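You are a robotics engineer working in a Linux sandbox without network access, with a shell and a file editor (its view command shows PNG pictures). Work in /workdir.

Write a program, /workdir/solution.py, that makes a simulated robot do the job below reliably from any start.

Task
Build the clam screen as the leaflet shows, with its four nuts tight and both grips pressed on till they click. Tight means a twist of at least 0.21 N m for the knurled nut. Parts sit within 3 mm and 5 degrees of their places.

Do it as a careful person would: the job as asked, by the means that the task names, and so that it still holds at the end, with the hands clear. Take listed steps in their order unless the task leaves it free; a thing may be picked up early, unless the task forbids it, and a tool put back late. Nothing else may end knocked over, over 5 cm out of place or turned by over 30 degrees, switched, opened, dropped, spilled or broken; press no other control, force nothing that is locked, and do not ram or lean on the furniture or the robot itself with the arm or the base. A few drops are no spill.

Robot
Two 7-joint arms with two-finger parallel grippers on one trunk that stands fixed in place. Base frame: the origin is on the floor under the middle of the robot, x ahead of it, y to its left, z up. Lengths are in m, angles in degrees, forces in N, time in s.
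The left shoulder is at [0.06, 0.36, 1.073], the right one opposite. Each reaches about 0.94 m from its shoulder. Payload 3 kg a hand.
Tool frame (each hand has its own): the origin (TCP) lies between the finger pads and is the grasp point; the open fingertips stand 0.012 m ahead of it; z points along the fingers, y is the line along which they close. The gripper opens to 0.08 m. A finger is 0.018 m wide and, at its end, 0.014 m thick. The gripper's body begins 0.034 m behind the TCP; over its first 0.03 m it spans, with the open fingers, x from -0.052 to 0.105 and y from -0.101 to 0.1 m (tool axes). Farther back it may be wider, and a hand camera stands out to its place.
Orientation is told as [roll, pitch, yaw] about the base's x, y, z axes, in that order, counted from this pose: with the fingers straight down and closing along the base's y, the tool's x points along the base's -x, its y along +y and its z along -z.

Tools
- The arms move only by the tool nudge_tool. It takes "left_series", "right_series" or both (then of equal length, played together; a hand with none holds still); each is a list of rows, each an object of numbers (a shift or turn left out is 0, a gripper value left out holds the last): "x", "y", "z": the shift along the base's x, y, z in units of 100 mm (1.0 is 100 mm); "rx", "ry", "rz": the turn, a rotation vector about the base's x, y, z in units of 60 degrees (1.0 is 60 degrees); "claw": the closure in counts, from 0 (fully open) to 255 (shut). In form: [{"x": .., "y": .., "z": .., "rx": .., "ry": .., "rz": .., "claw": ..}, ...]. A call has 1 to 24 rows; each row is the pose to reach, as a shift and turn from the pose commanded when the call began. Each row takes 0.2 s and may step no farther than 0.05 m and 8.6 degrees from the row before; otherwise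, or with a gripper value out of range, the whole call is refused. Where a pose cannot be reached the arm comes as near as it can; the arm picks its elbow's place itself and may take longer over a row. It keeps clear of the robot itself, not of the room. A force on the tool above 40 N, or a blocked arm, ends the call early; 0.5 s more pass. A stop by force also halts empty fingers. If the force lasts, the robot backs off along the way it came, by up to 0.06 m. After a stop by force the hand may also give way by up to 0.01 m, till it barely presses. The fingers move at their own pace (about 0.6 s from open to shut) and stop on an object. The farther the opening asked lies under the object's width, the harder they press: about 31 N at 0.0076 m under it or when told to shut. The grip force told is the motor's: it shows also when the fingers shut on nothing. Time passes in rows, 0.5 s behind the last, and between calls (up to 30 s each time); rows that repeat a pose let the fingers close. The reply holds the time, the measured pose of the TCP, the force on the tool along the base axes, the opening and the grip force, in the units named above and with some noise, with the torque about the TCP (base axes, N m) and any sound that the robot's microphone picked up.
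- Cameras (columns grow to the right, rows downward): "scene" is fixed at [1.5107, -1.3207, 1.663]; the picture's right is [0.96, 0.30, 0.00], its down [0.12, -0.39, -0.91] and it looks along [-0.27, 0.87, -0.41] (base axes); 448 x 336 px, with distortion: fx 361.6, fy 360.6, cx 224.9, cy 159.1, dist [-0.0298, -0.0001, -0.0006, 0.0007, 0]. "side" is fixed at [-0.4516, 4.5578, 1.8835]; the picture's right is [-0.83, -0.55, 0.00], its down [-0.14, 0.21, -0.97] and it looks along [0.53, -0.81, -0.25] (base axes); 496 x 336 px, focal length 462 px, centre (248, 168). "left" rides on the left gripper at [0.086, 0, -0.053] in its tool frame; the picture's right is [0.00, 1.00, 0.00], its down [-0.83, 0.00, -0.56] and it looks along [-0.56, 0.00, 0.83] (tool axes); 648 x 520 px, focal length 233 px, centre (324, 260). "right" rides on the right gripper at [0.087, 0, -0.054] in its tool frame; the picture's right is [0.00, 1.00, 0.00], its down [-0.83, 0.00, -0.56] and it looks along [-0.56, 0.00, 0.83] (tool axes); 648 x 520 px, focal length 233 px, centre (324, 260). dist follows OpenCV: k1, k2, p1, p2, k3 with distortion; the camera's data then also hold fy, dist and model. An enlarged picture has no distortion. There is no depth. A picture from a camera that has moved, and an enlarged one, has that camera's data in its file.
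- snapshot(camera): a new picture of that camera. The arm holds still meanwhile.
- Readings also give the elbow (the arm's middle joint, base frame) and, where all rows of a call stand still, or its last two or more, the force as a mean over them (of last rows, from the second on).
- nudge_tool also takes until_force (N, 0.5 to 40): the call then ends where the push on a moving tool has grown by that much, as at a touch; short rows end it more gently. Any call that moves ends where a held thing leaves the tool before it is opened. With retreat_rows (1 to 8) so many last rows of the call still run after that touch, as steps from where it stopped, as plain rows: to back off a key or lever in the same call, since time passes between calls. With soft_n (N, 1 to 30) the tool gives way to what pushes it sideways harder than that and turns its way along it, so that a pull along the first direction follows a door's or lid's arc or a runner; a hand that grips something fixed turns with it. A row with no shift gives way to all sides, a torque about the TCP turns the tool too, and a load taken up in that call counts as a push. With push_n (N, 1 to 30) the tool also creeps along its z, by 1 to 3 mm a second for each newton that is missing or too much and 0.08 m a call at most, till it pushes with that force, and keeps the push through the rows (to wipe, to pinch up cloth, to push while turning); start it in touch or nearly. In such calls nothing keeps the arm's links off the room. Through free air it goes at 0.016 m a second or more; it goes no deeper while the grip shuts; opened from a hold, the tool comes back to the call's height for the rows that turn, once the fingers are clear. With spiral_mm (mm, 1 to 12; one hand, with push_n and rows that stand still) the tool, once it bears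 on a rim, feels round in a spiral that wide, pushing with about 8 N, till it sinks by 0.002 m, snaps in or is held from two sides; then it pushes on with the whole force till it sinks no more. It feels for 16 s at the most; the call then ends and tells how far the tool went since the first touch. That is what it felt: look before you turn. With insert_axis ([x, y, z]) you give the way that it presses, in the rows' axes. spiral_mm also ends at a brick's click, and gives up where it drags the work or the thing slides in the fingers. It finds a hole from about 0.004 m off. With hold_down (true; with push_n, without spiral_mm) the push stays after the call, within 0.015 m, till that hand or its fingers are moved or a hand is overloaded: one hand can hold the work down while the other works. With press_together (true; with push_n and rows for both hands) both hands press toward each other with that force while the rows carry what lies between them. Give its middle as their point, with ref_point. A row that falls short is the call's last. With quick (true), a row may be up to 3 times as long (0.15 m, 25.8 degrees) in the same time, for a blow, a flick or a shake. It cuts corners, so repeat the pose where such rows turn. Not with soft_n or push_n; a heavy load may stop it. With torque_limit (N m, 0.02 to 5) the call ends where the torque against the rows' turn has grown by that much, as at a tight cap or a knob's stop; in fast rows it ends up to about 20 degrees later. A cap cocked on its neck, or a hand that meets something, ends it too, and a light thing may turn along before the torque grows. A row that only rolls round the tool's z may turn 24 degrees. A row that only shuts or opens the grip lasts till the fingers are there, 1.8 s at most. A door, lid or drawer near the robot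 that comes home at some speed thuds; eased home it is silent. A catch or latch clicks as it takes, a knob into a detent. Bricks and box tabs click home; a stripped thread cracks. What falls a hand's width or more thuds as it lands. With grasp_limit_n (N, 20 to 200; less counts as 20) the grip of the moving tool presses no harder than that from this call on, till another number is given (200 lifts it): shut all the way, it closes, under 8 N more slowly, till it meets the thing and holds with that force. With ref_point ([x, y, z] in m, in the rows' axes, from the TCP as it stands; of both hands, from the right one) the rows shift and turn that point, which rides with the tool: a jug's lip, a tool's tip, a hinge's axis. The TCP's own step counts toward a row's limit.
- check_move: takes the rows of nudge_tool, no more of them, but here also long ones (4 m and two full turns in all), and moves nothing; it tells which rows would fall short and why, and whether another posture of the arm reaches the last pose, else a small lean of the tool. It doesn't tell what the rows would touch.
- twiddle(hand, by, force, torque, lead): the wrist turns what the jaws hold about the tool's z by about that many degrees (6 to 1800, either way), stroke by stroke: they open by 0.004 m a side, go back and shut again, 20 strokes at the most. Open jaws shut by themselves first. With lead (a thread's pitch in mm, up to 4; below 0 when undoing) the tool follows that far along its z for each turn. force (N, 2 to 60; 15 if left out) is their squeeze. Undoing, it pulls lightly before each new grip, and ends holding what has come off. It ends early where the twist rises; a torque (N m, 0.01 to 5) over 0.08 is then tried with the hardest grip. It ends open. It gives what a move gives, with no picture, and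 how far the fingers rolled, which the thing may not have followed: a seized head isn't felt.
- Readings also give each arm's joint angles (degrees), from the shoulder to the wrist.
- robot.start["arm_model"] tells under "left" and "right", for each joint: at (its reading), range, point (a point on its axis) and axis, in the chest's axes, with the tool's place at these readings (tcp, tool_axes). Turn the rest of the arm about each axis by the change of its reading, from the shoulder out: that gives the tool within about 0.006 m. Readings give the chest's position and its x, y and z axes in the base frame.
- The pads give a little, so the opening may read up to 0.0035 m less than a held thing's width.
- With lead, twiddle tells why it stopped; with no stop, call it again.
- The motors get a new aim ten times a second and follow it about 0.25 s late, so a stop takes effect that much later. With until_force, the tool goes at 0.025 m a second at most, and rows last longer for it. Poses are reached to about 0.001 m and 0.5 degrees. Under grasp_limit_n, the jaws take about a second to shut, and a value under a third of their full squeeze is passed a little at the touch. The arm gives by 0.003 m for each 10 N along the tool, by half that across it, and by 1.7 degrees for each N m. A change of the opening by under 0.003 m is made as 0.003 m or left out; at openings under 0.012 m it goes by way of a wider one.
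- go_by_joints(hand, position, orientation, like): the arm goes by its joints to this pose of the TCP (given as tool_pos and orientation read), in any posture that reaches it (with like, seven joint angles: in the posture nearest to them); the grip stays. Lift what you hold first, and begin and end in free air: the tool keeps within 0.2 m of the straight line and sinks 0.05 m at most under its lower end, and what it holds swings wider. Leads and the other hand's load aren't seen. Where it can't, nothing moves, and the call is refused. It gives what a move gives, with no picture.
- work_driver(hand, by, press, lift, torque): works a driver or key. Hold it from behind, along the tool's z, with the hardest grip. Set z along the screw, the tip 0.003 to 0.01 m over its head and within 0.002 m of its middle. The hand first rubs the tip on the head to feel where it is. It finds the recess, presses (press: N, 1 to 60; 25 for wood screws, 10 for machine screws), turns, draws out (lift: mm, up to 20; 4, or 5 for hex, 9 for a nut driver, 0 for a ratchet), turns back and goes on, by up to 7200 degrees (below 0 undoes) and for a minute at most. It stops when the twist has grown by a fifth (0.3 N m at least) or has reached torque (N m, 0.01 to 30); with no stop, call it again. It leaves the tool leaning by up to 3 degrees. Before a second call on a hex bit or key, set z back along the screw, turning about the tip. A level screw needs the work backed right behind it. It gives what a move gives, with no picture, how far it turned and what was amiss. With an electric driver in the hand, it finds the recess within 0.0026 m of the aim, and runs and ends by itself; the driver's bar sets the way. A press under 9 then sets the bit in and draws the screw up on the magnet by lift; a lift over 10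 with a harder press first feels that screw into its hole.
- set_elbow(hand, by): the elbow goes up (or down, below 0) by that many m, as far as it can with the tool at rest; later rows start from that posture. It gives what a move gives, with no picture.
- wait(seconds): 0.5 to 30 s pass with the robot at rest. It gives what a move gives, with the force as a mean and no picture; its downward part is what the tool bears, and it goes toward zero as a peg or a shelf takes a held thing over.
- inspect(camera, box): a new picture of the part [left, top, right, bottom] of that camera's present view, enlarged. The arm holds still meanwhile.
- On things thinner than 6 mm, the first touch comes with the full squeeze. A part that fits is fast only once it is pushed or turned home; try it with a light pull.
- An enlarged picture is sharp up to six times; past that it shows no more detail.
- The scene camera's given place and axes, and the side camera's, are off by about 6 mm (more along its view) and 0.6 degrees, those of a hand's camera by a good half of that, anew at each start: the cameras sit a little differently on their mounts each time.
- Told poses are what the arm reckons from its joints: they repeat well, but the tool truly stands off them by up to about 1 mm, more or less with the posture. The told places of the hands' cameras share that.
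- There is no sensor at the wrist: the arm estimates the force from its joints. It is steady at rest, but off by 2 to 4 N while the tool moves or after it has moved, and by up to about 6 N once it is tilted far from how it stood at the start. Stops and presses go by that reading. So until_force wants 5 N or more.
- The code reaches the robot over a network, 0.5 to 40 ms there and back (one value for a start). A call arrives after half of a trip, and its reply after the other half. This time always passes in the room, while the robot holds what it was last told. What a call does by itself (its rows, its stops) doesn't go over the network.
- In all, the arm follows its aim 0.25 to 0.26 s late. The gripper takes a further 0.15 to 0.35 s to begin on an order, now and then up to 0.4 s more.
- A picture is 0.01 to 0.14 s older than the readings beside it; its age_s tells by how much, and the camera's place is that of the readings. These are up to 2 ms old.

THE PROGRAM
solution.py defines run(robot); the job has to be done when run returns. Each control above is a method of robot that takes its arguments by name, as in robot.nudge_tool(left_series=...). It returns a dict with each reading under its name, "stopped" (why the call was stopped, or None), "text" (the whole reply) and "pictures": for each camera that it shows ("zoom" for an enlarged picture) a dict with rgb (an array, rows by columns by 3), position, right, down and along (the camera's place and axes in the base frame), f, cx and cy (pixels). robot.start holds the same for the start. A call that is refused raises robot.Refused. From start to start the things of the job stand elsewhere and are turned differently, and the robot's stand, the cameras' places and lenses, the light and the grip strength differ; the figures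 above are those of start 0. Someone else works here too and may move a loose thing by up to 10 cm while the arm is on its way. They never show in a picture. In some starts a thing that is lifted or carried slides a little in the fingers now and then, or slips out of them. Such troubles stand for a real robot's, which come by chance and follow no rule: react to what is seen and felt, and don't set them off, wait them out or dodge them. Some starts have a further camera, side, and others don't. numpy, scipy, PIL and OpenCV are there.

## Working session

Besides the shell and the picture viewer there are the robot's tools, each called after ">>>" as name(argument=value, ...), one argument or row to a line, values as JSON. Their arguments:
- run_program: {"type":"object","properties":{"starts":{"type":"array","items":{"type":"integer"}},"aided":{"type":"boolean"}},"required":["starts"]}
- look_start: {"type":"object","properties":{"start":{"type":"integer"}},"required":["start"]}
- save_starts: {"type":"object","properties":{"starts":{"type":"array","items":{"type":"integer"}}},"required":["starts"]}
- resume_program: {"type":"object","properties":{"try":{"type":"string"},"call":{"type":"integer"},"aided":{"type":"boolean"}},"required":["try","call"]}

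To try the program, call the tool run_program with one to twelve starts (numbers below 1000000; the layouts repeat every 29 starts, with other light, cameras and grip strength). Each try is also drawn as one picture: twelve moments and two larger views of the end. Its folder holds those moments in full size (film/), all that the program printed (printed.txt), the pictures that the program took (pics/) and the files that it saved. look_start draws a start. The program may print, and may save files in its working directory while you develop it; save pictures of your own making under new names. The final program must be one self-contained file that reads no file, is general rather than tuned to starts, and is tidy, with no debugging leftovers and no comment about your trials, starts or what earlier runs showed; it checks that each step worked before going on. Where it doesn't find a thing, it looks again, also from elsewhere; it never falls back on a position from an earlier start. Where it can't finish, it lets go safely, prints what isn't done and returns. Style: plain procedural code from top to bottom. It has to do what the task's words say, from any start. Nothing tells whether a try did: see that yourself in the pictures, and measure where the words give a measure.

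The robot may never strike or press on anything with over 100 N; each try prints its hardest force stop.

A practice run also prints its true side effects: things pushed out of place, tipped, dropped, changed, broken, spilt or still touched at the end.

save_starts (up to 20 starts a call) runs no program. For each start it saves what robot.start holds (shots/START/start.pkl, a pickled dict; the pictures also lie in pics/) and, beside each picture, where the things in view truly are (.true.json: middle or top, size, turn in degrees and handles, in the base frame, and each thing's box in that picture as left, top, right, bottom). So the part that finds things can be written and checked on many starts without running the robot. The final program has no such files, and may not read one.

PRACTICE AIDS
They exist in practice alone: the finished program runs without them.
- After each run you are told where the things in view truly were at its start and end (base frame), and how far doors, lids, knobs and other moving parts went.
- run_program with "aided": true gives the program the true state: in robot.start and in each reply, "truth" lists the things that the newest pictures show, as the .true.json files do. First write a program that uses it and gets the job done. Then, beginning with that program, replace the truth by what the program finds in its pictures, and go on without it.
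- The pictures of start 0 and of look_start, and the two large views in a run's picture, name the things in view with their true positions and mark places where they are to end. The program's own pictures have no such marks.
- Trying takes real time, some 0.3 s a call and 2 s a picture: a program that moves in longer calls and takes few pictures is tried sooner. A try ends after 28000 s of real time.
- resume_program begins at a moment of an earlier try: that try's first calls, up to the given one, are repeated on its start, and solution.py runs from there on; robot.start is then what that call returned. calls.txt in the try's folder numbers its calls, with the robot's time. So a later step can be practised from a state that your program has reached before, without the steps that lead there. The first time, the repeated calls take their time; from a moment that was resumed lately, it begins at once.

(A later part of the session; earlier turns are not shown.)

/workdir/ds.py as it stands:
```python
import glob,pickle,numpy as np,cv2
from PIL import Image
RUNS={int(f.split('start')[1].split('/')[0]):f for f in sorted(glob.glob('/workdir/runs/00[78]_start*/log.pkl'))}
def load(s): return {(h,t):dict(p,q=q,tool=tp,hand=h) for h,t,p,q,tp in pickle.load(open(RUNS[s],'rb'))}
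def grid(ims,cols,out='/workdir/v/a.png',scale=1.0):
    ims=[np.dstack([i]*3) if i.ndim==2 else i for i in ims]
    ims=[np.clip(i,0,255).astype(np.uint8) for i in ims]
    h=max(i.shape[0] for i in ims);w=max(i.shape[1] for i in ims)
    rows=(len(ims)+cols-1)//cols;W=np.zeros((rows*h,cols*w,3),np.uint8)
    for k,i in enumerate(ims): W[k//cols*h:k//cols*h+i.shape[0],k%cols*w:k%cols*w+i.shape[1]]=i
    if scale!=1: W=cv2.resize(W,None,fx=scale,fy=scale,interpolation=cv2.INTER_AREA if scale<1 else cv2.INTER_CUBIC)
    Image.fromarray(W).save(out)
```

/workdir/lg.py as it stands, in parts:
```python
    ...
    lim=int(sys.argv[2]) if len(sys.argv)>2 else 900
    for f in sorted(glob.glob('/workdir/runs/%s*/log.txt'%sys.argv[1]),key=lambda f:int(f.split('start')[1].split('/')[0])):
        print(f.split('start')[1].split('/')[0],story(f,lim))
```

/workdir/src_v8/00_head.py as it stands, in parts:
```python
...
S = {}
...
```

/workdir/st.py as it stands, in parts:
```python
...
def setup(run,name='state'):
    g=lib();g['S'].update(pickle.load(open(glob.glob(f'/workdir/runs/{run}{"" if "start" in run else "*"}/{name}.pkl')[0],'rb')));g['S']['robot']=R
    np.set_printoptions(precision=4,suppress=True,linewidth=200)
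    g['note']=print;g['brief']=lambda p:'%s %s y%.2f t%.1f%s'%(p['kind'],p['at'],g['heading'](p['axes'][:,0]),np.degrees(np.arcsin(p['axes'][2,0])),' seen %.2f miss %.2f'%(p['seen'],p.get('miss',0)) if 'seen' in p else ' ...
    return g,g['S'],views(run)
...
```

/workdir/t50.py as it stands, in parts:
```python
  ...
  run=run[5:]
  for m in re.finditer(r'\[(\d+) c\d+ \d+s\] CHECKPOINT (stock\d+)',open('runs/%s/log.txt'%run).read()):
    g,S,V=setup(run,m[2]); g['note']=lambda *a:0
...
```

>>> run_program(
  starts=[650,651,652,653,655,657,639,635],
  aided=true,
)

```text
start 650: the program ran to its end; ended at 1016 s after 553 calls; force stops 0; side effects: none; picture: runs/039_start650/film.png
truly, at the start (base frame, m): screen frame middle [0.775, -0.081, 0.749], turned -86.0 degrees; notched strip middle [0.739, 0.133, 0.74], turned -7.0 degrees; clamp strip middle [0.745, 0.186, 0.736], turned -7.0 degrees; notched strip middle [0.752, 0.24, 0.74], turned -7.0 degrees; clamp strip middle [0.706, 0.373, 0.727], turned 143.0 degrees; screen bar middle [0.599, -0.429, 0.738], turned 3.0 degrees; screen bar middle [0.642, -0.427, 0.738], turned 3.0 degrees; screen bar middle [0.685, -0.425, 0.738], turned 3.0 degrees; screen bar middle [0.728, -0.422, 0.738], turned 3.0 degrees; screen bar middle [0.771, -0.42, 0.738], turned 3.0 degrees; screen bar middle [0.814, -0.418, 0.738], turned 3.0 degrees; screen bar middle [0.858, -0.416, 0.738], turned -177.0 degrees; hand grip middle [0.552, 0.074, 0.732], turned -72.0 degrees; hand grip middle [0.564, -0.016, 0.732], turned -155.0 degrees; knurled nut middle [0.63, -0.242, 0.729], turned 133.0 degrees; knurled nut middle [0.622, 0.064, 0.729], turned 67.0 degrees
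truly, at the end (base frame, m): screen frame middle [0.626, -0.06, 0.749], turned -90.0 degrees; notched strip middle [0.541, -0.06, 0.748], turned 90.0 degrees; clamp strip middle [0.541, -0.059, 0.76], turned -90.0 degrees; notched strip middle [0.712, -0.059, 0.748], turned -90.0 degrees; clamp strip middle [0.712, -0.059, 0.76], turned 90.0 degrees; screen bar middle [0.626, -0.059, 0.752], turned -90.0 degrees; screen bar middle [0.627, -0.159, 0.752], turned -90.0 degrees; screen bar middle [0.627, -0.125, 0.752], turned -90.0 degrees; screen bar middle [0.626, -0.092, 0.752], turned -90.0 degrees; screen bar middle [0.626, -0.026, 0.752], turned -90.0 degrees; screen bar middle [0.627, 0.006, 0.752], turned 90.0 degrees; screen bar middle [0.627, 0.039, 0.752], turned -90.0 degrees; hand grip middle [0.777, 0.415, 0.732], turned -76.0 degrees; hand grip middle [0.681, -0.585, 0.732], turned -120.0 degrees; knurled nut middle [0.663, -0.287, 0.729], turned 115.0 degrees; knurled nut middle [0.619, 0.023, 0.729], turned 104.0 degrees
done 3 1

start 651: the program ran to its end; ended at 1102 s after 639 calls; force stops 0; side effects: none; picture: runs/039_start651/film.png
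truly, at the start (base frame, m): screen frame middle [0.785, 0.006, 0.749], turned -86.0 degrees; notched strip middle [0.779, 0.227, 0.74], turned -5.0 degrees; clamp strip middle [0.784, 0.281, 0.736], turned -5.0 degrees; notched strip middle [0.788, 0.335, 0.74], turned -5.0 degrees; clamp strip middle [0.774, 0.422, 0.731], turned 168.0 degrees; screen bar middle [0.592, -0.3, 0.738], turned -15.0 degrees; screen bar middle [0.633, -0.311, 0.738], turned -15.0 degrees; screen bar middle [0.675, -0.322, 0.738], turned -15.0 degrees; screen bar middle [0.716, -0.334, 0.738], turned -15.0 degrees; screen bar middle [0.758, -0.345, 0.738], turned -15.0 degrees; screen bar middle [0.799, -0.356, 0.738], turned -15.0 degrees; screen bar middle [0.842, -0.368, 0.738], turned 165.0 degrees; hand grip middle [0.569, -0.016, 0.732], turned -174.0 degrees; hand grip middle [0.633, -0.147, 0.732], turned -121.0 degrees; knurled nut middle [0.643, -0.002, 0.729], turned 130.0 degrees; knurled nut middle [0.569, -0.071, 0.729], turned 52.0 degrees
truly, at the end (base frame, m): screen frame middle [0.665, 0.01, 0.749], turned -86.0 degrees; notched strip middle [0.58, 0.004, 0.748], turned 94.0 degrees; clamp strip middle [0.75, 0.017, 0.76], turned -86.0 degrees; notched strip middle [0.751, 0.016, 0.748], turned -86.0 degrees; clamp strip middle [0.58, 0.004, 0.76], turned -86.0 degrees; screen bar middle [0.666, 0.01, 0.752], turned -86.0 degrees; screen bar middle [0.673, -0.089, 0.752], turned -86.0 degrees; screen bar middle [0.67, -0.056, 0.752], turned -86.0 degrees; screen bar middle [0.668, -0.023, 0.752], turned 94.0 degrees; screen bar middle [0.664, 0.043, 0.752], turned -86.0 degrees; screen bar middle [0.661, 0.076, 0.752], turned -86.0 degrees; screen bar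 middle [0.659, 0.109, 0.752], turned -86.0 degrees; hand grip middle [0.711, -0.544, 0.732], turned 65.0 degrees; knurled nut middle [0.615, -0.041, 0.759], turned -105.0 degrees; knurled nut middle [0.648, -0.209, 0.729], turned 37.0 degrees; knurled nut middle [0.61, 0.121, 0.75], turned 180.0 degrees
done 4 2

start 652: the program ran to its end; ended at 920 s after 523 calls; force stops 0; side effects: none; picture: runs/039_start652/film.png
truly, at the start (base frame, m): screen frame middle [0.775, -0.024, 0.749], turned -90.0 degrees; notched strip middle [0.744, 0.163, 0.74], turned -1.0 degrees; clamp strip middle [0.744, 0.217, 0.736], turned -1.0 degrees; notched strip middle [0.745, 0.271, 0.74], turned -1.0 degrees; clamp strip middle [0.717, 0.41, 0.724], turned -167.0 degrees; screen bar middle [0.659, -0.383, 0.738], turned 2.0 degrees; screen bar middle [0.702, -0.382, 0.738], turned 2.0 degrees; screen bar middle [0.745, -0.38, 0.738], turned 2.0 degrees; screen bar middle [0.788, -0.378, 0.738], turned 2.0 degrees; screen bar middle [0.831, -0.376, 0.738], turned 2.0 degrees; screen bar middle [0.874, -0.374, 0.738], turned 2.0 degrees; screen bar middle [0.918, -0.372, 0.738], turned -178.0 degrees; hand grip middle [0.624, -0.039, 0.732], turned -70.0 degrees; hand grip middle [0.579, -0.29, 0.732], turned 30.0 degrees; knurled nut middle [0.58, 0.029, 0.729], turned 22.0 degrees; knurled nut middle [0.561, 0.11, 0.729], turned 127.0 degrees
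truly, at the end (base frame, m): screen frame middle [0.641, -0.03, 0.749], turned -90.0 degrees; notched strip middle [0.555, -0.03, 0.748], turned -90.0 degrees; clamp strip middle [0.555, -0.029, 0.76], turned -90.0 degrees; notched strip middle [0.726, -0.031, 0.748], turned -90.0 degrees; clamp strip middle [0.726, -0.03, 0.76], turned 90.0 degrees; screen bar middle [0.641, -0.064, 0.752], turned -90.0 degrees; screen bar middle [0.64, -0.13, 0.752], turned -90.0 degrees; screen bar middle [0.64, -0.096, 0.752], turned -90.0 degrees; screen bar middle [0.641, -0.031, 0.752], turned -90.0 degrees; screen bar middle [0.64, 0.002, 0.752], turned -90.0 degrees; screen bar middle [0.64, 0.036, 0.752], turned 90.0 degrees; screen bar middle [0.64, 0.068, 0.752], turned -90.0 degrees; hand grip middle [0.749, 0.498, 0.732], turned 61.0 degrees; hand grip middle [0.579, -0.29, 0.732], turned 30.0 degrees; knurled nut middle [0.602, 0.088, 0.744], turned 75.0 degrees; knurled nut middle [0.708, 0.253, 0.734], turned 174.0 degrees
done 4 2

start 653: the program ran to its end; ended at 1114 s after 619 calls; force stops 0; side effects: none; picture: runs/039_start653/film.png
truly, at the start (base frame, m): screen frame middle [0.784, 0.042, 0.749], turned -90.0 degrees; notched strip middle [0.766, 0.28, 0.74], turned -5.0 degrees; clamp strip middle [0.771, 0.334, 0.736], turned -5.0 degrees; notched strip middle [0.775, 0.388, 0.74], turned -5.0 degrees; clamp strip middle [0.851, 0.487, 0.727], turned 10.0 degrees; screen bar middle [0.639, -0.246, 0.738], turned -21.0 degrees; screen bar middle [0.679, -0.261, 0.738], turned -21.0 degrees; screen bar middle [0.719, -0.277, 0.738], turned -21.0 degrees; screen bar middle [0.759, -0.293, 0.738], turned -21.0 degrees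; screen bar middle [0.799, -0.308, 0.738], turned -21.0 degrees; screen bar middle [0.839, -0.324, 0.738], turned -21.0 degrees; screen bar middle [0.881, -0.34, 0.738], turned 159.0 degrees; hand grip middle [0.584, 0.139, 0.732], turned 94.0 degrees; hand grip middle [0.555, -0.11, 0.732], turned 120.0 degrees; knurled nut middle [0.526, 0.189, 0.729], turned 79.0 degrees; knurled nut middle [0.601, -0.012, 0.729], turned 79.0 degrees
truly, at the end (base frame, m): screen frame middle [0.661, 0.03, 0.749], turned -90.0 degrees; notched strip middle [0.747, 0.03, 0.748], turned -90.0 degrees; clamp strip middle [0.746, 0.03, 0.76], turned -90.0 degrees; notched strip middle [0.576, 0.03, 0.748], turned -90.0 degrees; clamp strip middle [0.575, 0.029, 0.76], turned 90.0 degrees; screen bar middle [0.662, 0.03, 0.752], turned 90.0 degrees; screen bar middle [0.662, -0.069, 0.752], turned -90.0 degrees; screen bar middle [0.663, -0.036, 0.752], turned -90.0 degrees; screen bar middle [0.661, -0.003, 0.752], turned -90.0 degrees; screen bar middle [0.662, 0.063, 0.752], turned -90.0 degrees; screen bar middle [0.662, 0.096, 0.752], turned -90.0 degrees; screen bar middle [0.661, 0.129, 0.752], turned 90.0 degrees; hand grip middle [0.693, 0.536, 0.732], turned -65.0 degrees; hand grip middle [0.716, -0.447, 0.732], turned 47.0 degrees; knurled nut middle [0.624, 0.148, 0.744], turned 75.0 degrees; knurled nut middle [0.629, -0.018, 0.759], turned -73.0 degrees
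done 4 3

start 655: the program ran to its end; ended at 891 s after 523 calls; force stops 0; side effects: none; picture: runs/039_start655/film.png
truly, at the start (base frame, m): screen frame middle [0.792, -0.122, 0.749], turned -69.0 degrees; notched strip middle [0.764, 0.136, 0.74], turned 0.0 degrees; clamp strip middle [0.764, 0.19, 0.736], turned 0.0 degrees; notched strip middle [0.764, 0.244, 0.74], turned 0.0 degrees; clamp strip middle [0.762, 0.339, 0.731], turned -14.0 degrees; screen bar middle [0.608, -0.45, 0.738], turned 7.0 degrees; screen bar middle [0.65, -0.444, 0.738], turned 7.0 degrees; screen bar middle [0.693, -0.439, 0.738], turned 7.0 degrees; screen bar middle [0.736, -0.433, 0.738], turned 7.0 degrees; screen bar middle [0.778, -0.428, 0.738], turned 7.0 degrees; screen bar middle [0.821, -0.422, 0.738], turned 7.0 degrees; screen bar middle [0.865, -0.417, 0.738], turned -173.0 degrees; hand grip middle [0.751, 0.081, 0.732], turned 174.0 degrees; hand grip middle [0.526, -0.344, 0.732], turned -14.0 degrees; knurled nut middle [0.588, 0.01, 0.729], turned -44.0 degrees; knurled nut middle [0.604, -0.202, 0.729], turned 38.0 degrees
truly, at the end (base frame, m): screen frame middle [0.631, -0.061, 0.749], turned -89.0 degrees; notched strip middle [0.547, -0.063, 0.748], turned 91.0 degrees; clamp strip middle [0.546, -0.062, 0.76], turned -89.0 degrees; notched strip middle [0.717, -0.061, 0.748], turned -89.0 degrees; clamp strip middle [0.717, -0.06, 0.76], turned -89.0 degrees; screen bar middle [0.633, -0.062, 0.752], turned -89.0 degrees; screen bar middle [0.634, -0.161, 0.752], turned -89.0 degrees; screen bar middle [0.632, -0.128, 0.752], turned -89.0 degrees; screen bar middle [0.632, -0.095, 0.752], turned -89.0 degrees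; screen bar middle [0.632, -0.029, 0.752], turned -89.0 degrees; screen bar middle [0.63, 0.004, 0.752], turned 91.0 degrees; screen bar middle [0.629, 0.037, 0.752], turned -89.0 degrees; hand grip middle [0.775, 0.417, 0.732], turned 85.0 degrees; hand grip middle [0.526, -0.344, 0.732], turned -14.0 degrees; knurled nut middle [0.656, 0.101, 0.733], turned -140.0 degrees; knurled nut middle [0.597, -0.048, 0.764], turned -102.0 degrees
done 4 2

start 657: the program ran to its end; ended at 956 s after 502 calls; force stops 0; side effects: none; picture: runs/039_start657/film.png
truly, at the start (base frame, m): screen frame middle [0.784, -0.124, 0.749], turned -94.0 degrees; notched strip middle [0.73, 0.129, 0.74], turned 0.0 degrees; clamp strip middle [0.73, 0.183, 0.736], turned 0.0 degrees; notched strip middle [0.73, 0.237, 0.74], turned 0.0 degrees; clamp strip middle [0.738, 0.334, 0.732], turned 168.0 degrees; screen bar middle [0.59, -0.405, 0.738], turned 1.0 degrees; screen bar middle [0.633, -0.404, 0.738], turned 1.0 degrees; screen bar middle [0.676, -0.403, 0.738], turned 1.0 degrees; screen bar middle [0.719, -0.402, 0.738], turned 1.0 degrees; screen bar middle [0.762, -0.401, 0.738], turned 1.0 degrees; screen bar middle [0.805, -0.4, 0.738], turned 1.0 degrees; screen bar middle [0.849, -0.399, 0.738], turned -179.0 degrees; hand grip middle [0.833, 0.073, 0.732], turned -3.0 degrees; hand grip middle [0.625, -0.117, 0.732], turned -87.0 degrees; knurled nut middle [0.617, 0.074, 0.729], turned -150.0 degrees; knurled nut middle [0.639, 0.005, 0.729], turned -149.0 degrees
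truly, at the end (base frame, m): screen frame middle [0.631, -0.061, 0.749], turned -89.0 degrees; notched strip middle [0.546, -0.063, 0.748], turned -89.0 degrees; clamp strip middle [0.545, -0.063, 0.76], turned -89.0 degrees; notched strip middle [0.717, -0.06, 0.748], turned -89.0 degrees; clamp strip middle [0.717, -0.061, 0.76], turned 91.0 degrees; screen bar middle [0.631, -0.062, 0.752], turned -89.0 degrees; screen bar middle [0.632, -0.161, 0.752], turned -89.0 degrees; screen bar middle [0.631, -0.128, 0.752], turned -89.0 degrees; screen bar middle [0.632, -0.095, 0.752], turned -89.0 degrees; screen bar middle [0.63, -0.029, 0.752], turned -89.0 degrees; screen bar middle [0.63, 0.004, 0.752], turned -89.0 degrees; screen bar middle [0.63, 0.037, 0.752], turned -89.0 degrees; hand grip middle [0.78, 0.402, 0.732], turned -77.0 degrees; hand grip middle [0.666, -0.607, 0.732], turned -102.0 degrees; knurled nut middle [0.615, -0.405, 0.734], turned 174.0 degrees; knurled nut middle [0.686, 0.016, 0.734], turned 40.0 degrees
done 2 0

start 639: the program ran to its end; ended at 1023 s after 600 calls; force stops 0; side effects: none; picture: runs/039_start639/film.png
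truly, at the start (base frame, m): screen frame middle [0.854, -0.04, 0.749], turned -83.0 degrees; notched strip middle [0.806, 0.174, 0.74], turned -1.0 degrees; clamp strip middle [0.807, 0.228, 0.736], turned -1.0 degrees; notched strip middle [0.808, 0.282, 0.74], turned -1.0 degrees; clamp strip middle [0.835, 0.38, 0.732], turned -20.0 degrees; screen bar middle [0.632, -0.388, 0.738], turned 3.0 degrees; screen bar middle [0.675, -0.385, 0.738], turned 3.0 degrees; screen bar middle [0.718, -0.383, 0.738], turned 3.0 degrees; screen bar middle [0.761, -0.38, 0.738], turned 3.0 degrees; screen bar middle [0.804, -0.378, 0.738], turned 3.0 degrees; screen bar middle [0.846, -0.375, 0.738], turned 3.0 degrees; screen bar middle [0.891, -0.373, 0.738], turned -177.0 degrees; hand grip middle [0.607, 0.135, 0.732], turned -70.0 degrees; hand grip middle [0.686, -0.182, 0.732], turned 87.0 degrees; knurled nut middle [0.696, -0.053, 0.729], turned -97.0 degrees; knurled nut middle [0.623, -0.204, 0.729], turned -129.0 degrees
truly, at the end (base frame, m): screen frame middle [0.67, -0.001, 0.749], turned -91.0 degrees; notched strip middle [0.584, 0.0, 0.748], turned 89.0 degrees; clamp strip middle [0.584, -0.001, 0.76], turned 89.0 degrees; notched strip middle [0.755, -0.003, 0.748], turned -91.0 degrees; clamp strip middle [0.754, -0.004, 0.76], turned -91.0 degrees; screen bar middle [0.669, -0.034, 0.752], turned -91.0 degrees; screen bar middle [0.667, -0.1, 0.752], turned -91.0 degrees; screen bar middle [0.669, -0.067, 0.752], turned 89.0 degrees; screen bar middle [0.669, -0.001, 0.752], turned -91.0 degrees; screen bar middle [0.67, 0.032, 0.752], turned -91.0 degrees; screen bar middle [0.67, 0.065, 0.752], turned 89.0 degrees; screen bar middle [0.671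, 0.098, 0.752], turned -91.0 degrees; hand grip middle [0.758, 0.492, 0.732], turned 91.0 degrees; hand grip middle [0.72, -0.579, 0.732], turned 62.0 degrees; knurled nut middle [0.698, -0.123, 0.748], turned -156.0 degrees; knurled nut middle [0.746, 0.225, 0.729], turned -166.0 degrees
done 4 3

start 635: the program ran to its end; ended at 826 s after 454 calls; force stops 0; side effects: cs nut3 on the floor; picture: runs/039_start635/film.png
truly, at the start (base frame, m): screen frame middle [0.787, -0.111, 0.749], turned -83.0 degrees; notched strip middle [0.746, 0.174, 0.74], turned -18.0 degrees; clamp strip middle [0.763, 0.225, 0.736], turned -18.0 degrees; notched strip middle [0.779, 0.277, 0.74], turned -18.0 degrees; clamp strip middle [0.796, 0.328, 0.736], turned -18.0 degrees; screen bar middle [0.626, -0.426, 0.738], turned -8.0 degrees; screen bar middle [0.668, -0.432, 0.738], turned -8.0 degrees; screen bar middle [0.711, -0.437, 0.738], turned -8.0 degrees; screen bar middle [0.754, -0.443, 0.738], turned -8.0 degrees; screen bar middle [0.796, -0.449, 0.738], turned -8.0 degrees; screen bar middle [0.839, -0.454, 0.738], turned -8.0 degrees; screen bar middle [0.883, -0.46, 0.738], turned 172.0 degrees; hand grip middle [0.628, -0.033, 0.732], turned 105.0 degrees; hand grip middle [0.607, -0.172, 0.732], turned 179.0 degrees; knurled nut middle [0.621, -0.107, 0.729], turned -51.0 degrees; knurled nut middle [0.569, 0.139, 0.729], turned 3.0 degrees
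truly, at the end (base frame, m): screen frame middle [0.645, -0.05, 0.749], turned -83.0 degrees; notched strip middle [0.73, -0.04, 0.748], turned -84.0 degrees; clamp strip middle [0.73, -0.04, 0.76], turned -84.0 degrees; notched strip middle [0.56, -0.06, 0.748], turned -83.0 degrees; clamp strip middle [0.56, -0.059, 0.76], turned -83.0 degrees; screen bar middle [0.649, -0.083, 0.752], turned -84.0 degrees; screen bar middle [0.656, -0.148, 0.752], turned -84.0 degrees; screen bar middle [0.652, -0.116, 0.752], turned 96.0 degrees; screen bar middle [0.645, -0.05, 0.752], turned -84.0 degrees; screen bar middle [0.641, -0.017, 0.752], turned -83.0 degrees; screen bar middle [0.638, 0.016, 0.752], turned 96.0 degrees; screen bar middle [0.633, 0.048, 0.752], turned 96.0 degrees; hand grip middle [0.723, 0.434, 0.732], turned 86.0 degrees; hand grip middle [0.707, -0.6, 0.732], turned -17.0 degrees; knurled nut middle [0.634, -0.094, 0.734], turned -176.0 degrees; knurled nut middle [0.762, 0.264, 0.734], turned 172.0 degrees
done 2 0
```

```bash
cd /workdir; cat > t53.py <<'P'
from st import *
import re,sys
ims=[]
for run in sorted(glob.glob('runs/%s*'%sys.argv[1])):
    run=run[5:]; g,S,V=setup(run)
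    for m in re.finditer(r'\[(\d+) c\d+ \d+s\] TOP (\w+)',open('runs/%s/log.txt'%run).read()):
        if m[2]!=sys.argv[2]: continue
        v=V[int(m[1])-1]; f=S['frame']
        a=(np.arange(400)-199.5)*0.00085;b=(np.arange(250)-124.5)*0.00085
        sg=np.sign(f['axes'][1,0])
        P=at=f['at']+[0,0,0.025]-a[None,:,None]*f['axes'][:,0]*sg+b[:,None,None]*f['axes'][:,1]*sg
        im=g['sample'](v,v['rgb'],P).copy(); cv2.putText(im,run[-3:],(4,18),0,0.6,(255,255,255),2); ims.append(im)
while len(ims)%3: ims.append(ims[0]*0)
cv2.imwrite('v/a.png',np.vstack([np.hstack(ims[i:i+3]) for i in range(0,len(ims),3)])[:,:,::-1])
P
python3 t53.py 039 dropped; for r in runs/039*; do echo -n "${r: -3} "; sed -n '/TOP dropped/,$p' $r/log.txt | grep -E 'TROUBLE|STUCK|LOOSE| set |!!' | sed -E 's/\[([0-9]+) c[0-9]+ [0-9]+s\]/@\1/; s/ t-?0.0 seen ([0-9.]+) miss [0-9.]+//g; s/set [lr].*/SET/; s/  +/ /g; s/([0-9]\.[0-9]{3})[0-9]/\1/g; s/ (take|check_hold) <.*//' | awk '!/LOOSE/ || !n++' | tr '\n' ' ' | cut -c1-700; echo; done
```

```text
635 @104 LOOSE ['upturned [0.586 0.086 0.749 ] y0.00', 'upturned [0.592 0.243 0.729 ] y0.00'] @107 SET 

639 @103 LOOSE ['leaning [0.632 0.013 0.759] y88.00', 'leaning [ 0.608 -0.014 0.759] y-48.00', 'leaning [ 0.695 -0.120 0.751] y-0.00', 'leaning [ 0.615 -0.117 0.751] y-80.00'] @106 SET @118 STUCK leaning [ 0.608 -0.014 0.759] y-48.00 X @130 STUCK upturned [ 0.698 -0.120 0.749 ] y-96.00 E-1,-3,-1 y-60 t21 @142 STUCK leaning [ 0.614 -0.114 0.743] y-88.00 X @158 STUCK leaning [ 0.699 -0.120 0.751] y-136.00 E-1,-3,-3 y-20 t21 @170 STUCK leaning [ 0.608 -0.015 0.759] y-40.00 X @182 STUCK leaning [ 0.614 -0.113 0.743] y-80.00 X 

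650 @109 LOOSE ['upturned [ 0.648 -0.192 0.757 ] y-0.00', 'leaning [ 0.630 -0.139 0.759] y-88.00', 'on edge [0.572 0.058 0.733] y-88.00'] @118 SET @121 SET @133 STUCK on edge [0.574 0.054 0.733] y144.00 X @149 STUCK leaning [0.572 0.057 0.731] y-88.00 X 

651 @112 LOOSE ['leaning [ 0.642 -0.071 0.759] y-88.00', 'leaning [ 0.708 -0.037 0.759] y88.00', 'leaning [ 0.615 -0.040 0.759] y-80.00', 'leaning [0.611 0.123 0.751] y96.00'] @115 SET @127 STUCK leaning [ 0.708 -0.039 0.759] y96.00 E0,0,-0 y78 t43 @139 STUCK leaning [ 0.614 -0.041 0.759] y-88.00 E0,0,-0 y-17 t40 @151 STUCK leaning [0.612 0.124 0.751] y168.00 X @167 SET @167 STUCK leaning [ 0.708 -0.037 0.759] y96.00 E-0,-1,-0 y78 t43 @179 STUCK leaning [ 0.614 -0.041 0.759] y-80.00 E1,1,-0 y-25 t40 @191 STUCK upturned [0.609 0.122 0.749 ] y88.00 X 

652 @102 LOOSE ['leaning [ 0.667 -0.113 0.759] y-0.00', 'upturned [0.668 0.017 0.767 ] y-0.00', 'nut [ 0.868 -0.217 0.729 ] y0.00', 'upturned [0.602 0.087 0.749 ] y-0.00'] @114 STUCK leaning [ 0.666 -0.113 0.759] y8.00 X @117 SET @129 STUCK upturned [0.601 0.087 0.749 ] y-0.00 E1,1,-5 y75 t2 @145 STUCK leaning [ 0.669 -0.112 0.759] y-104.00 X @157 STUCK upturned [0.602 0.086 0.749 ] y-0.00 E-0,1,-5 y75 t2 

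653 @115 LOOSE ['nut [ 0.552 -0.243 0.729 ] y-0.00', 'leaning [ 0.625 -0.018 0.759] y-0.00', 'upturned [ 0.599 -0.025 0.767 ] y0.00', 'leaning [0.623 0.145 0.751] y96.00'] @127 STUCK leaning [ 0.601 -0.026 0.769] y64.00 E1,2,-3 y-63 t29 @139 STUCK leaning [ 0.601 -0.027 0.769] y64.00 E0,3,-3 y-63 t29 @151 STUCK upturned [0.623 0.147 0.749 ] y96.00 E0,1,-5 y-21 t0 @167 STUCK leaning [ 0.603 -0.024 0.769] y168.00 E26,6,-10 y-61 t15 @179 STUCK upturned [0.623 0.146 0.749 ] y96.00 E0,1,-5 y-21 t0 @191 STUCK upturned [ 0.628 -0.020 0.767 ] y-48.00 E1,3,-8 y-25 t15 

655 @105 LOOSE ['on edge [ 0.618 -0.549 0.733] y88.00', 'upturned [ 0.635 -0.047 0.767] y-0.00', 'leaning [ 0.600 -0.047 0.759] y160.00', 'nut [0.655 0.101 0.729 ] y0.00'] @117 STUCK leaning [ 0.635 -0.044 0.759] y-56.00 E-38,-4,5 y-46 t119 @129 STUCK leaning [ 0.600 -0.046 0.759] y152.00 E-3,-1,5 y-74 t119 @145 STUCK leaning [ 0.634 -0.044 0.759] y-48.00 E-37,-3,5 y-54 t119 @157 STUCK leaning [ 0.600 -0.046 0.759] y152.00 E-4,-1,5 y-74 t119 

657 @111 LOOSE ['upturned [ 0.596 -0.111 0.767 ] y0.00', 'on edge [ 0.579 -0.143 0.761] y0.00'] @114 SET @117 SET 
```

View /workdir/v/a.png

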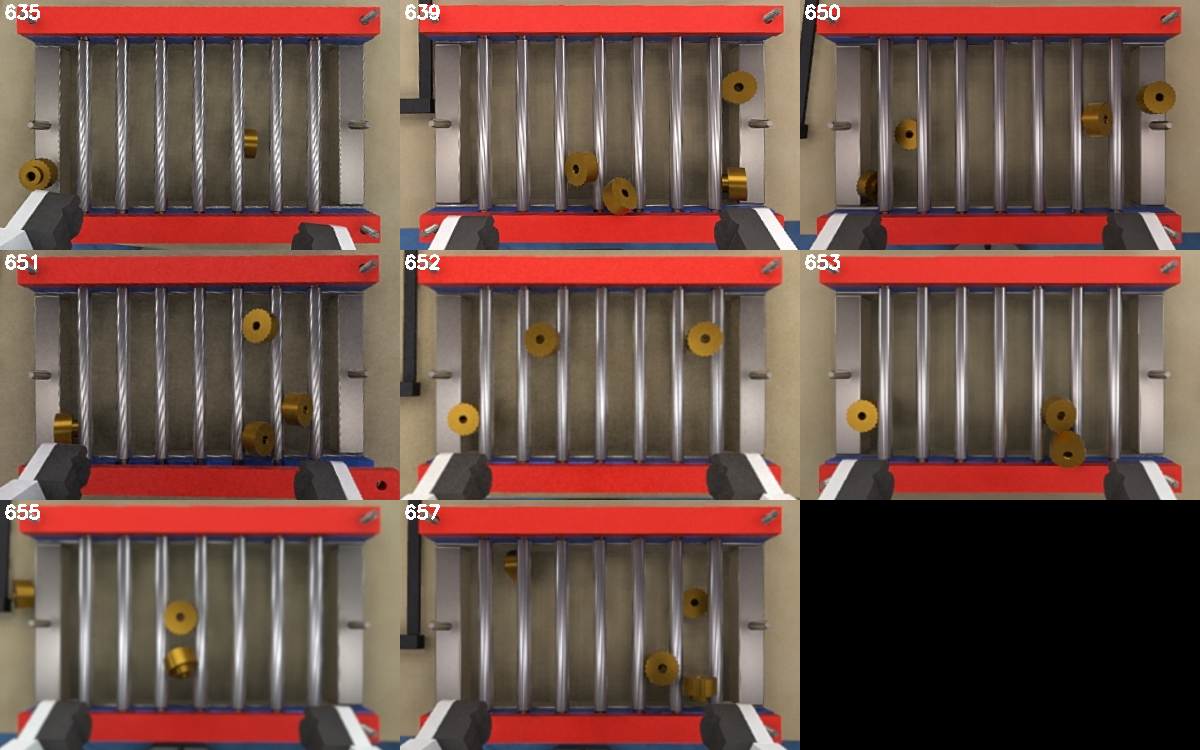

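```bash
cd /workdir && wc -l src/*.py && cat fin.sh mk.sh && cat src/00_head.py src/10_arm.py
```

```text
   40 src/00_head.py
  202 src/10_arm.py
   77 src/20_see.py
  140 src/30_chart.py
  134 src/40_fit.py
  232 src/50_find.py
  308 src/60_plan.py
  331 src/70_handle.py
  270 src/80_build.py
  103 src/90_run.py
 1837 total
#!/bin/bash
cd /workdir; cat src/*.py | grep -v '#D$' | python3 -c "import sys; print(sys.stdin.read().rstrip())" > solution.py; python3 -m py_compile solution.py
python3 - <<'P'
import ast,re
s=open('/workdir/solution.py').read(); t=ast.parse(s)
names=[n.name for n in t.body if isinstance(n,ast.FunctionDef)]+[x.id for n in t.body if isinstance(n,ast.Assign) for x in n.targets if isinstance(x,ast.Name)]
print('unused',[n for n in names if len(re.findall(r'\b%s\b'%n,s))<2 and n!='run'])
import builtins
glob=set(names)|{'Trouble'}|{a.asname or a.name for n in t.body if isinstance(n,(ast.Import,ast.ImportFrom)) for a in n.names}
for f in [n for n in t.body if isinstance(n,ast.FunctionDef)]:
    st={n.id for n in ast.walk(f) if isinstance(n,ast.Name) and isinstance(n.ctx,ast.Store)}|{n.arg for n in ast.walk(f) if isinstance(n,ast.arg)}|{n.name for n in ast.walk(f) if isinstance(n,(ast.FunctionDef,ast.ExceptHandler)) and n is not f and n.name}
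    ld={n.id for n in ast.walk(f) if isinstance(n,ast.Name) and isinstance(n.ctx,ast.Load)}
    if ld-st-glob-set(dir(builtins)): print('undefined',f.name,ld-st-glob-set(dir(builtins)))
    if st-ld-{'_'}: print('never read',f.name,st-ld-{'_'})
    if st&set(names): print('shadows',f.name,st&set(names))
print(len(s.splitlines()),'lines, longest',max(map(len,s.splitlines())))
P
#!/bin/bash
cd /workdir; cat src/*.py dev.py "$@" > solution.py; python3 -m py_compile solution.py
"""Builds the clam screen: notched strips, bars, clamp strips, nuts and grips, in that order."""
import contextlib
import math

import cv2
import numpy as np
from scipy import ndimage
from scipy.optimize import least_squares
from scipy.spatial.distance import cdist
from scipy.spatial.transform import Rotation

SIDE = {'left': 1, 'right': -1}
UP = np.array([0., 0., 1.])
TABLE = 0.720

# Length, width and height of the parts as they lie. A part's x runs along it, a grip's towards its bore.
# 'tipped' is a notched strip on its side, with the notches towards its y.
# A nut that has fallen comes to rest in one of three ways, with its top tilted towards its x by TILT.
FALLEN = ('leaning', 'on edge', 'upturned')
TILT = {'nut': 0, 'leaning': 41, 'on edge': 90, 'upturned': 180}
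SIZE = {'frame': (0.300, 0.194, 0.020), 'blue': (0.296, 0.022, 0.016), 'tipped': (0.296, 0.016, 0.022),
        'red': (0.296, 0.022, 0.009), 'bar': (0.192, 0.012, 0.012), 'grip': (0.060, 0.025, 0.025), 'nut': (0.028, 0.028, 0.018),
        'leaning': (0.030, 0.028, 0.022), 'on edge': (0.018, 0.028, 0.028), 'upturned': (0.028, 0.028, 0.018)}
MATERIAL = {'frame': 'steel', 'blue': 'blue', 'tipped': 'blue', 'red': 'red', 'bar': 'steel', 'nut': 'brass', 'grip': 'dark'}
NAME = {'blue': 'notched strip', 'tipped': 'notched strip', 'bar': 'bar', 'red': 'clamp strip', 'grip': 'grip',
        **dict.fromkeys(TILT, 'nut')}
NEEDED = {'blue': 2, 'bar': 7, 'red': 2, 'nut': 4, 'grip': 2}
TIGHT = 0.21

# Posts of the frame, from its middle: place, radius and height of the tip.
STUDS = [(u, v, 0.003, 0.049) for v in (-0.085, 0.085) for u in (0.135, -0.135)]
PEGS = [(u, 0., 0.004, 0.032) for u in (0.138, -0.138)]

S = {}


class Trouble(Exception):
    """A step did not go as planned."""


# ---------------------------------------------------------------- geometry

def turn(vector):
    return Rotation.from_rotvec(vector).as_matrix()


def spin(yaw):
    return turn(UP * math.radians(yaw))


def heading(vector):
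    return math.degrees(math.atan2(vector[1], vector[0]))


def towards(yaw):
    return spin(yaw)[:, 0]


def wrap(angle, period=360):
    return (angle + period / 2) % period - period / 2


def unit(vector):
    return vector / np.linalg.norm(vector, axis=-1, keepdims=True)


def angle_between(axes, other):
    return np.degrees(np.arccos(np.clip(((axes * other).sum((-2, -1)) - 1) / 2, -1, 1)))


def at_height(point, z):
    return np.array([point[0], point[1], z])


def tool(side, pitch=0., roll=0.):
    """Tool axes with the camera towards the heading `side`; pitch lifts the camera, roll leans sideways."""
    return (spin(side) @ turn([math.radians(roll), 0, 0]) @ turn([0, -math.radians(pitch), 0])
            @ np.diag([1., -1., -1.]))


def bearing(hand, point):
    return heading([point[0] - 0.06, point[1] - 0.36 * SIDE[hand]])


def split(hand, point, axes):
    """Lean vector and camera heading of a pose, the heading unwrapped within the wrist's range."""
    normal = np.cross(-UP, axes[:, 2])
    size = np.linalg.norm(normal)
    lean = normal / max(size, 1e-9) * math.atan2(size, -axes[2, 2])
    middle = bearing(hand, point) + 135 * SIDE[hand]
    return lean, middle + wrap(heading((turn(-lean) @ axes)[:, 0]) - middle)


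# ---------------------------------------------------------------- arm model

def forward(hand, joints):
    start = S['robot'].start
    model = start['arm_model'][hand]
    axes = np.tile(np.eye(3), (len(joints), 1, 1))
    shift = np.tile(start['chest position'], (len(joints), 1))
    lines, points = [], []
    for j in range(7):
        line, point = unit(np.array(model['axis'][j])), np.array(model['point'][j])
        lines.append(axes @ line)
        points.append(axes @ point + shift)
        axes = axes @ turn(np.radians(joints[:, j] - model['at'][j])[:, None] * line)
        shift = points[-1] - axes @ point
    tcp = axes @ np.array(model['tcp']) + shift
    lines, points = np.stack(lines, 2), np.stack(points, 2)
    jacobian = np.concatenate([np.cross(lines, tcp[:, :, None] - points, axis=1), 0.2 * lines], 1)
    return tcp, axes @ np.array(model['tool_axes']).T, jacobian


def postures(hand, poses):
    """Joint angles for each pose, and the degrees left to the nearest limit (negative: out of reach)."""
    goal, goal_axes = np.array([p for p, _ in poses]), np.array([r for _, r in poses])
    low, high = np.array(S['robot'].start['arm_model'][hand]['range'], float).T
    low[3] = 30
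    rest = np.array([[-bearing(hand, p) * SIDE[hand], 25, 0, 105, 0, 45,
                      (split(hand, p, r)[1] - bearing(hand, p)) * SIDE[hand] - 180] for p, r in poses])
    joints = rest.copy()
    for i in range(60):
        tcp, axes, jacobian = forward(hand, joints)
        twist = Rotation.from_matrix(goal_axes @ axes.transpose(0, 2, 1)).as_rotvec()
        error = np.concatenate([goal - tcp, 0.2 * twist], 1)
        back = jacobian.transpose(0, 2, 1)
        inverse = back @ np.linalg.inv(jacobian @ back + 4e-4 * np.eye(6))
        inward = np.clip(low + 25 - joints, 0, None) - np.clip(joints - high + 25, 0, None)
        pull = np.radians((rest - joints) * [0, 0, 0.1, 0, 0.03, 0, 0] + 0.3 * inward)[:, :, None] * (i < 45)
        step = np.degrees(inverse @ (error[:, :, None] - jacobian @ pull) + pull)[:, :, 0]
        joints = np.clip(joints + step / np.maximum(1, np.abs(step).max(1, keepdims=True) / 12), low, high)
    miss = np.linalg.norm(error, axis=1)
    return joints, np.where(miss < 0.001, np.minimum(joints - low, high - joints).min(1), -1000 * miss)


# ---------------------------------------------------------------- motion

def act(name, **arguments):
    reply = getattr(S['robot'], name)(**arguments)
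    if 'left_tool_pos' in reply:
        S['reading'] = reply
        S['sounds'] += ' '.join(line for line in reply['text'].splitlines() if line.startswith('heard'))
    watch(name, reply)  #D
    return reply


def reading(hand, name):
    return np.array(S['reading'][hand + '_' + name])


def pose(hand):
    axes = Rotation.from_euler('xyz', reading(hand, 'orientation'), degrees=True).as_matrix() @ tool(180)
    return reading(hand, 'tool_pos') - UP * S['sag'][hand], axes


def claw_for(width):
    return float(np.clip(255 * (1 - width / 0.08), 0, 255))


def play(series, width=None, **options):
    """Runs each hand through its poses, one a row; returns the reply of the last call."""
    for first in range(0, max(map(len, series.values())), 20):
        rows = {}
        for hand, poses in series.items():
            origin, start = S['aim'][hand]
            steps = [[*(point - origin) * 10, *Rotation.from_matrix(axes @ start.T).as_rotvec(degrees=True) / 60]
                     + ([] if width is None else [claw_for(width)]) for point, axes in poses[first:first + 20]]
            rows[hand + '_series'] = [dict(zip(('x', 'y', 'z', 'rx', 'ry', 'rz', 'claw'), map(float, s))) for s in steps]
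        reply = act('nudge_tool', **rows, **options)
        short = 'out of reach' in reply['text']
        yielded = reply['stopped'] or short or 'push_n' in options or 'soft_n' in options
        for hand, poses in series.items():
            S['aim'][hand] = pose(hand) if yielded else poses[first:first + 20][-1]
        if short:
            raise Trouble('an arm fell short')
        if reply['stopped']:
            break
    return reply


def path(hand, start, goal, step):
    (origin, origin_axes), (point, axes) = start, goal
    lean0, side0 = split(hand, origin, origin_axes)
    lean1, side1 = split(hand, point, axes)
    angle = abs(side1 - side0) + np.degrees(np.linalg.norm(lean1 - lean0))
    count = max(1, math.ceil(max(np.linalg.norm(point - origin) / step, angle / 8.4)))
    return [(origin + (point - origin) * t, turn(lean0 + (lean1 - lean0) * t) @ tool(side0 + (side1 - side0) * t))
            for t in np.arange(1, count + 1) / count]


def advance(hand, point=None, axes=None, width=None, step=0.04, **options):
    """Straight move; returns why it stopped early, or None."""
    point = S['aim'][hand][0] if point is None else np.array(point, float)
    poses = path(hand, S['aim'][hand], (point, S['aim'][hand][1] if axes is None else axes), step)
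    return play({hand: poses + poses[-1:]}, width, **options)['stopped']


def move(hand, *goal, **options):
    stopped = advance(hand, *goal, **options)
    if stopped:
        raise Trouble(stopped)


def settle(hand):
    """In free air, makes up for what pushes and stops have left between the hand and its aim."""
    goal, measured = S['aim'][hand], pose(hand)
    if np.linalg.norm(measured[0] - goal[0]) > 0.0018 or angle_between(measured[1], goal[1]) > 0.8:
        note('settle', hand, ((measured[0] - goal[0]) * 1000).round(1), angle_between(measured[1], goal[1]))  #D
        S['aim'][hand] = measured
        move(hand, *goal)


def unwind(hand):
    """Turns the open hand about its fingers till the last joint is well inside its range."""
    point, axes = S['aim'][hand]
    joint = reading(hand, 'joint angles')[6]
    excess = (joint - np.clip(joint, -135, 45)) * SIDE[hand]
    if abs(excess) > 1:
        play({hand: [(point, axes @ spin(yaw)) for yaw in np.linspace(0, excess, 6)[1:]]})


def set_jaws(hand, width):
    """Opens or shuts the fingers, once more if a force halts them; returns the opening reached."""
    for _ in range(2):
        if not play({hand: [S['aim'][hand]] * 4}, width)['stopped']:
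            break
    return float(reading(hand, 'gripper_width'))


def repose(hand, point, axes):
    """Goes to a pose in free air by the joints, into the model's own posture."""
    joints = postures(hand, [(point, axes)])[0][0]
    angles = Rotation.from_matrix(axes @ tool(180).T).as_euler('xyz', degrees=True)
    try:
        act('go_by_joints', hand=hand, position=(point + UP * S['sag'][hand]).tolist(), orientation=angles.tolist(),
            like=joints.tolist())
    except S['robot'].Refused:
        return False
    S['aim'][hand] = pose(hand)
    return True
```

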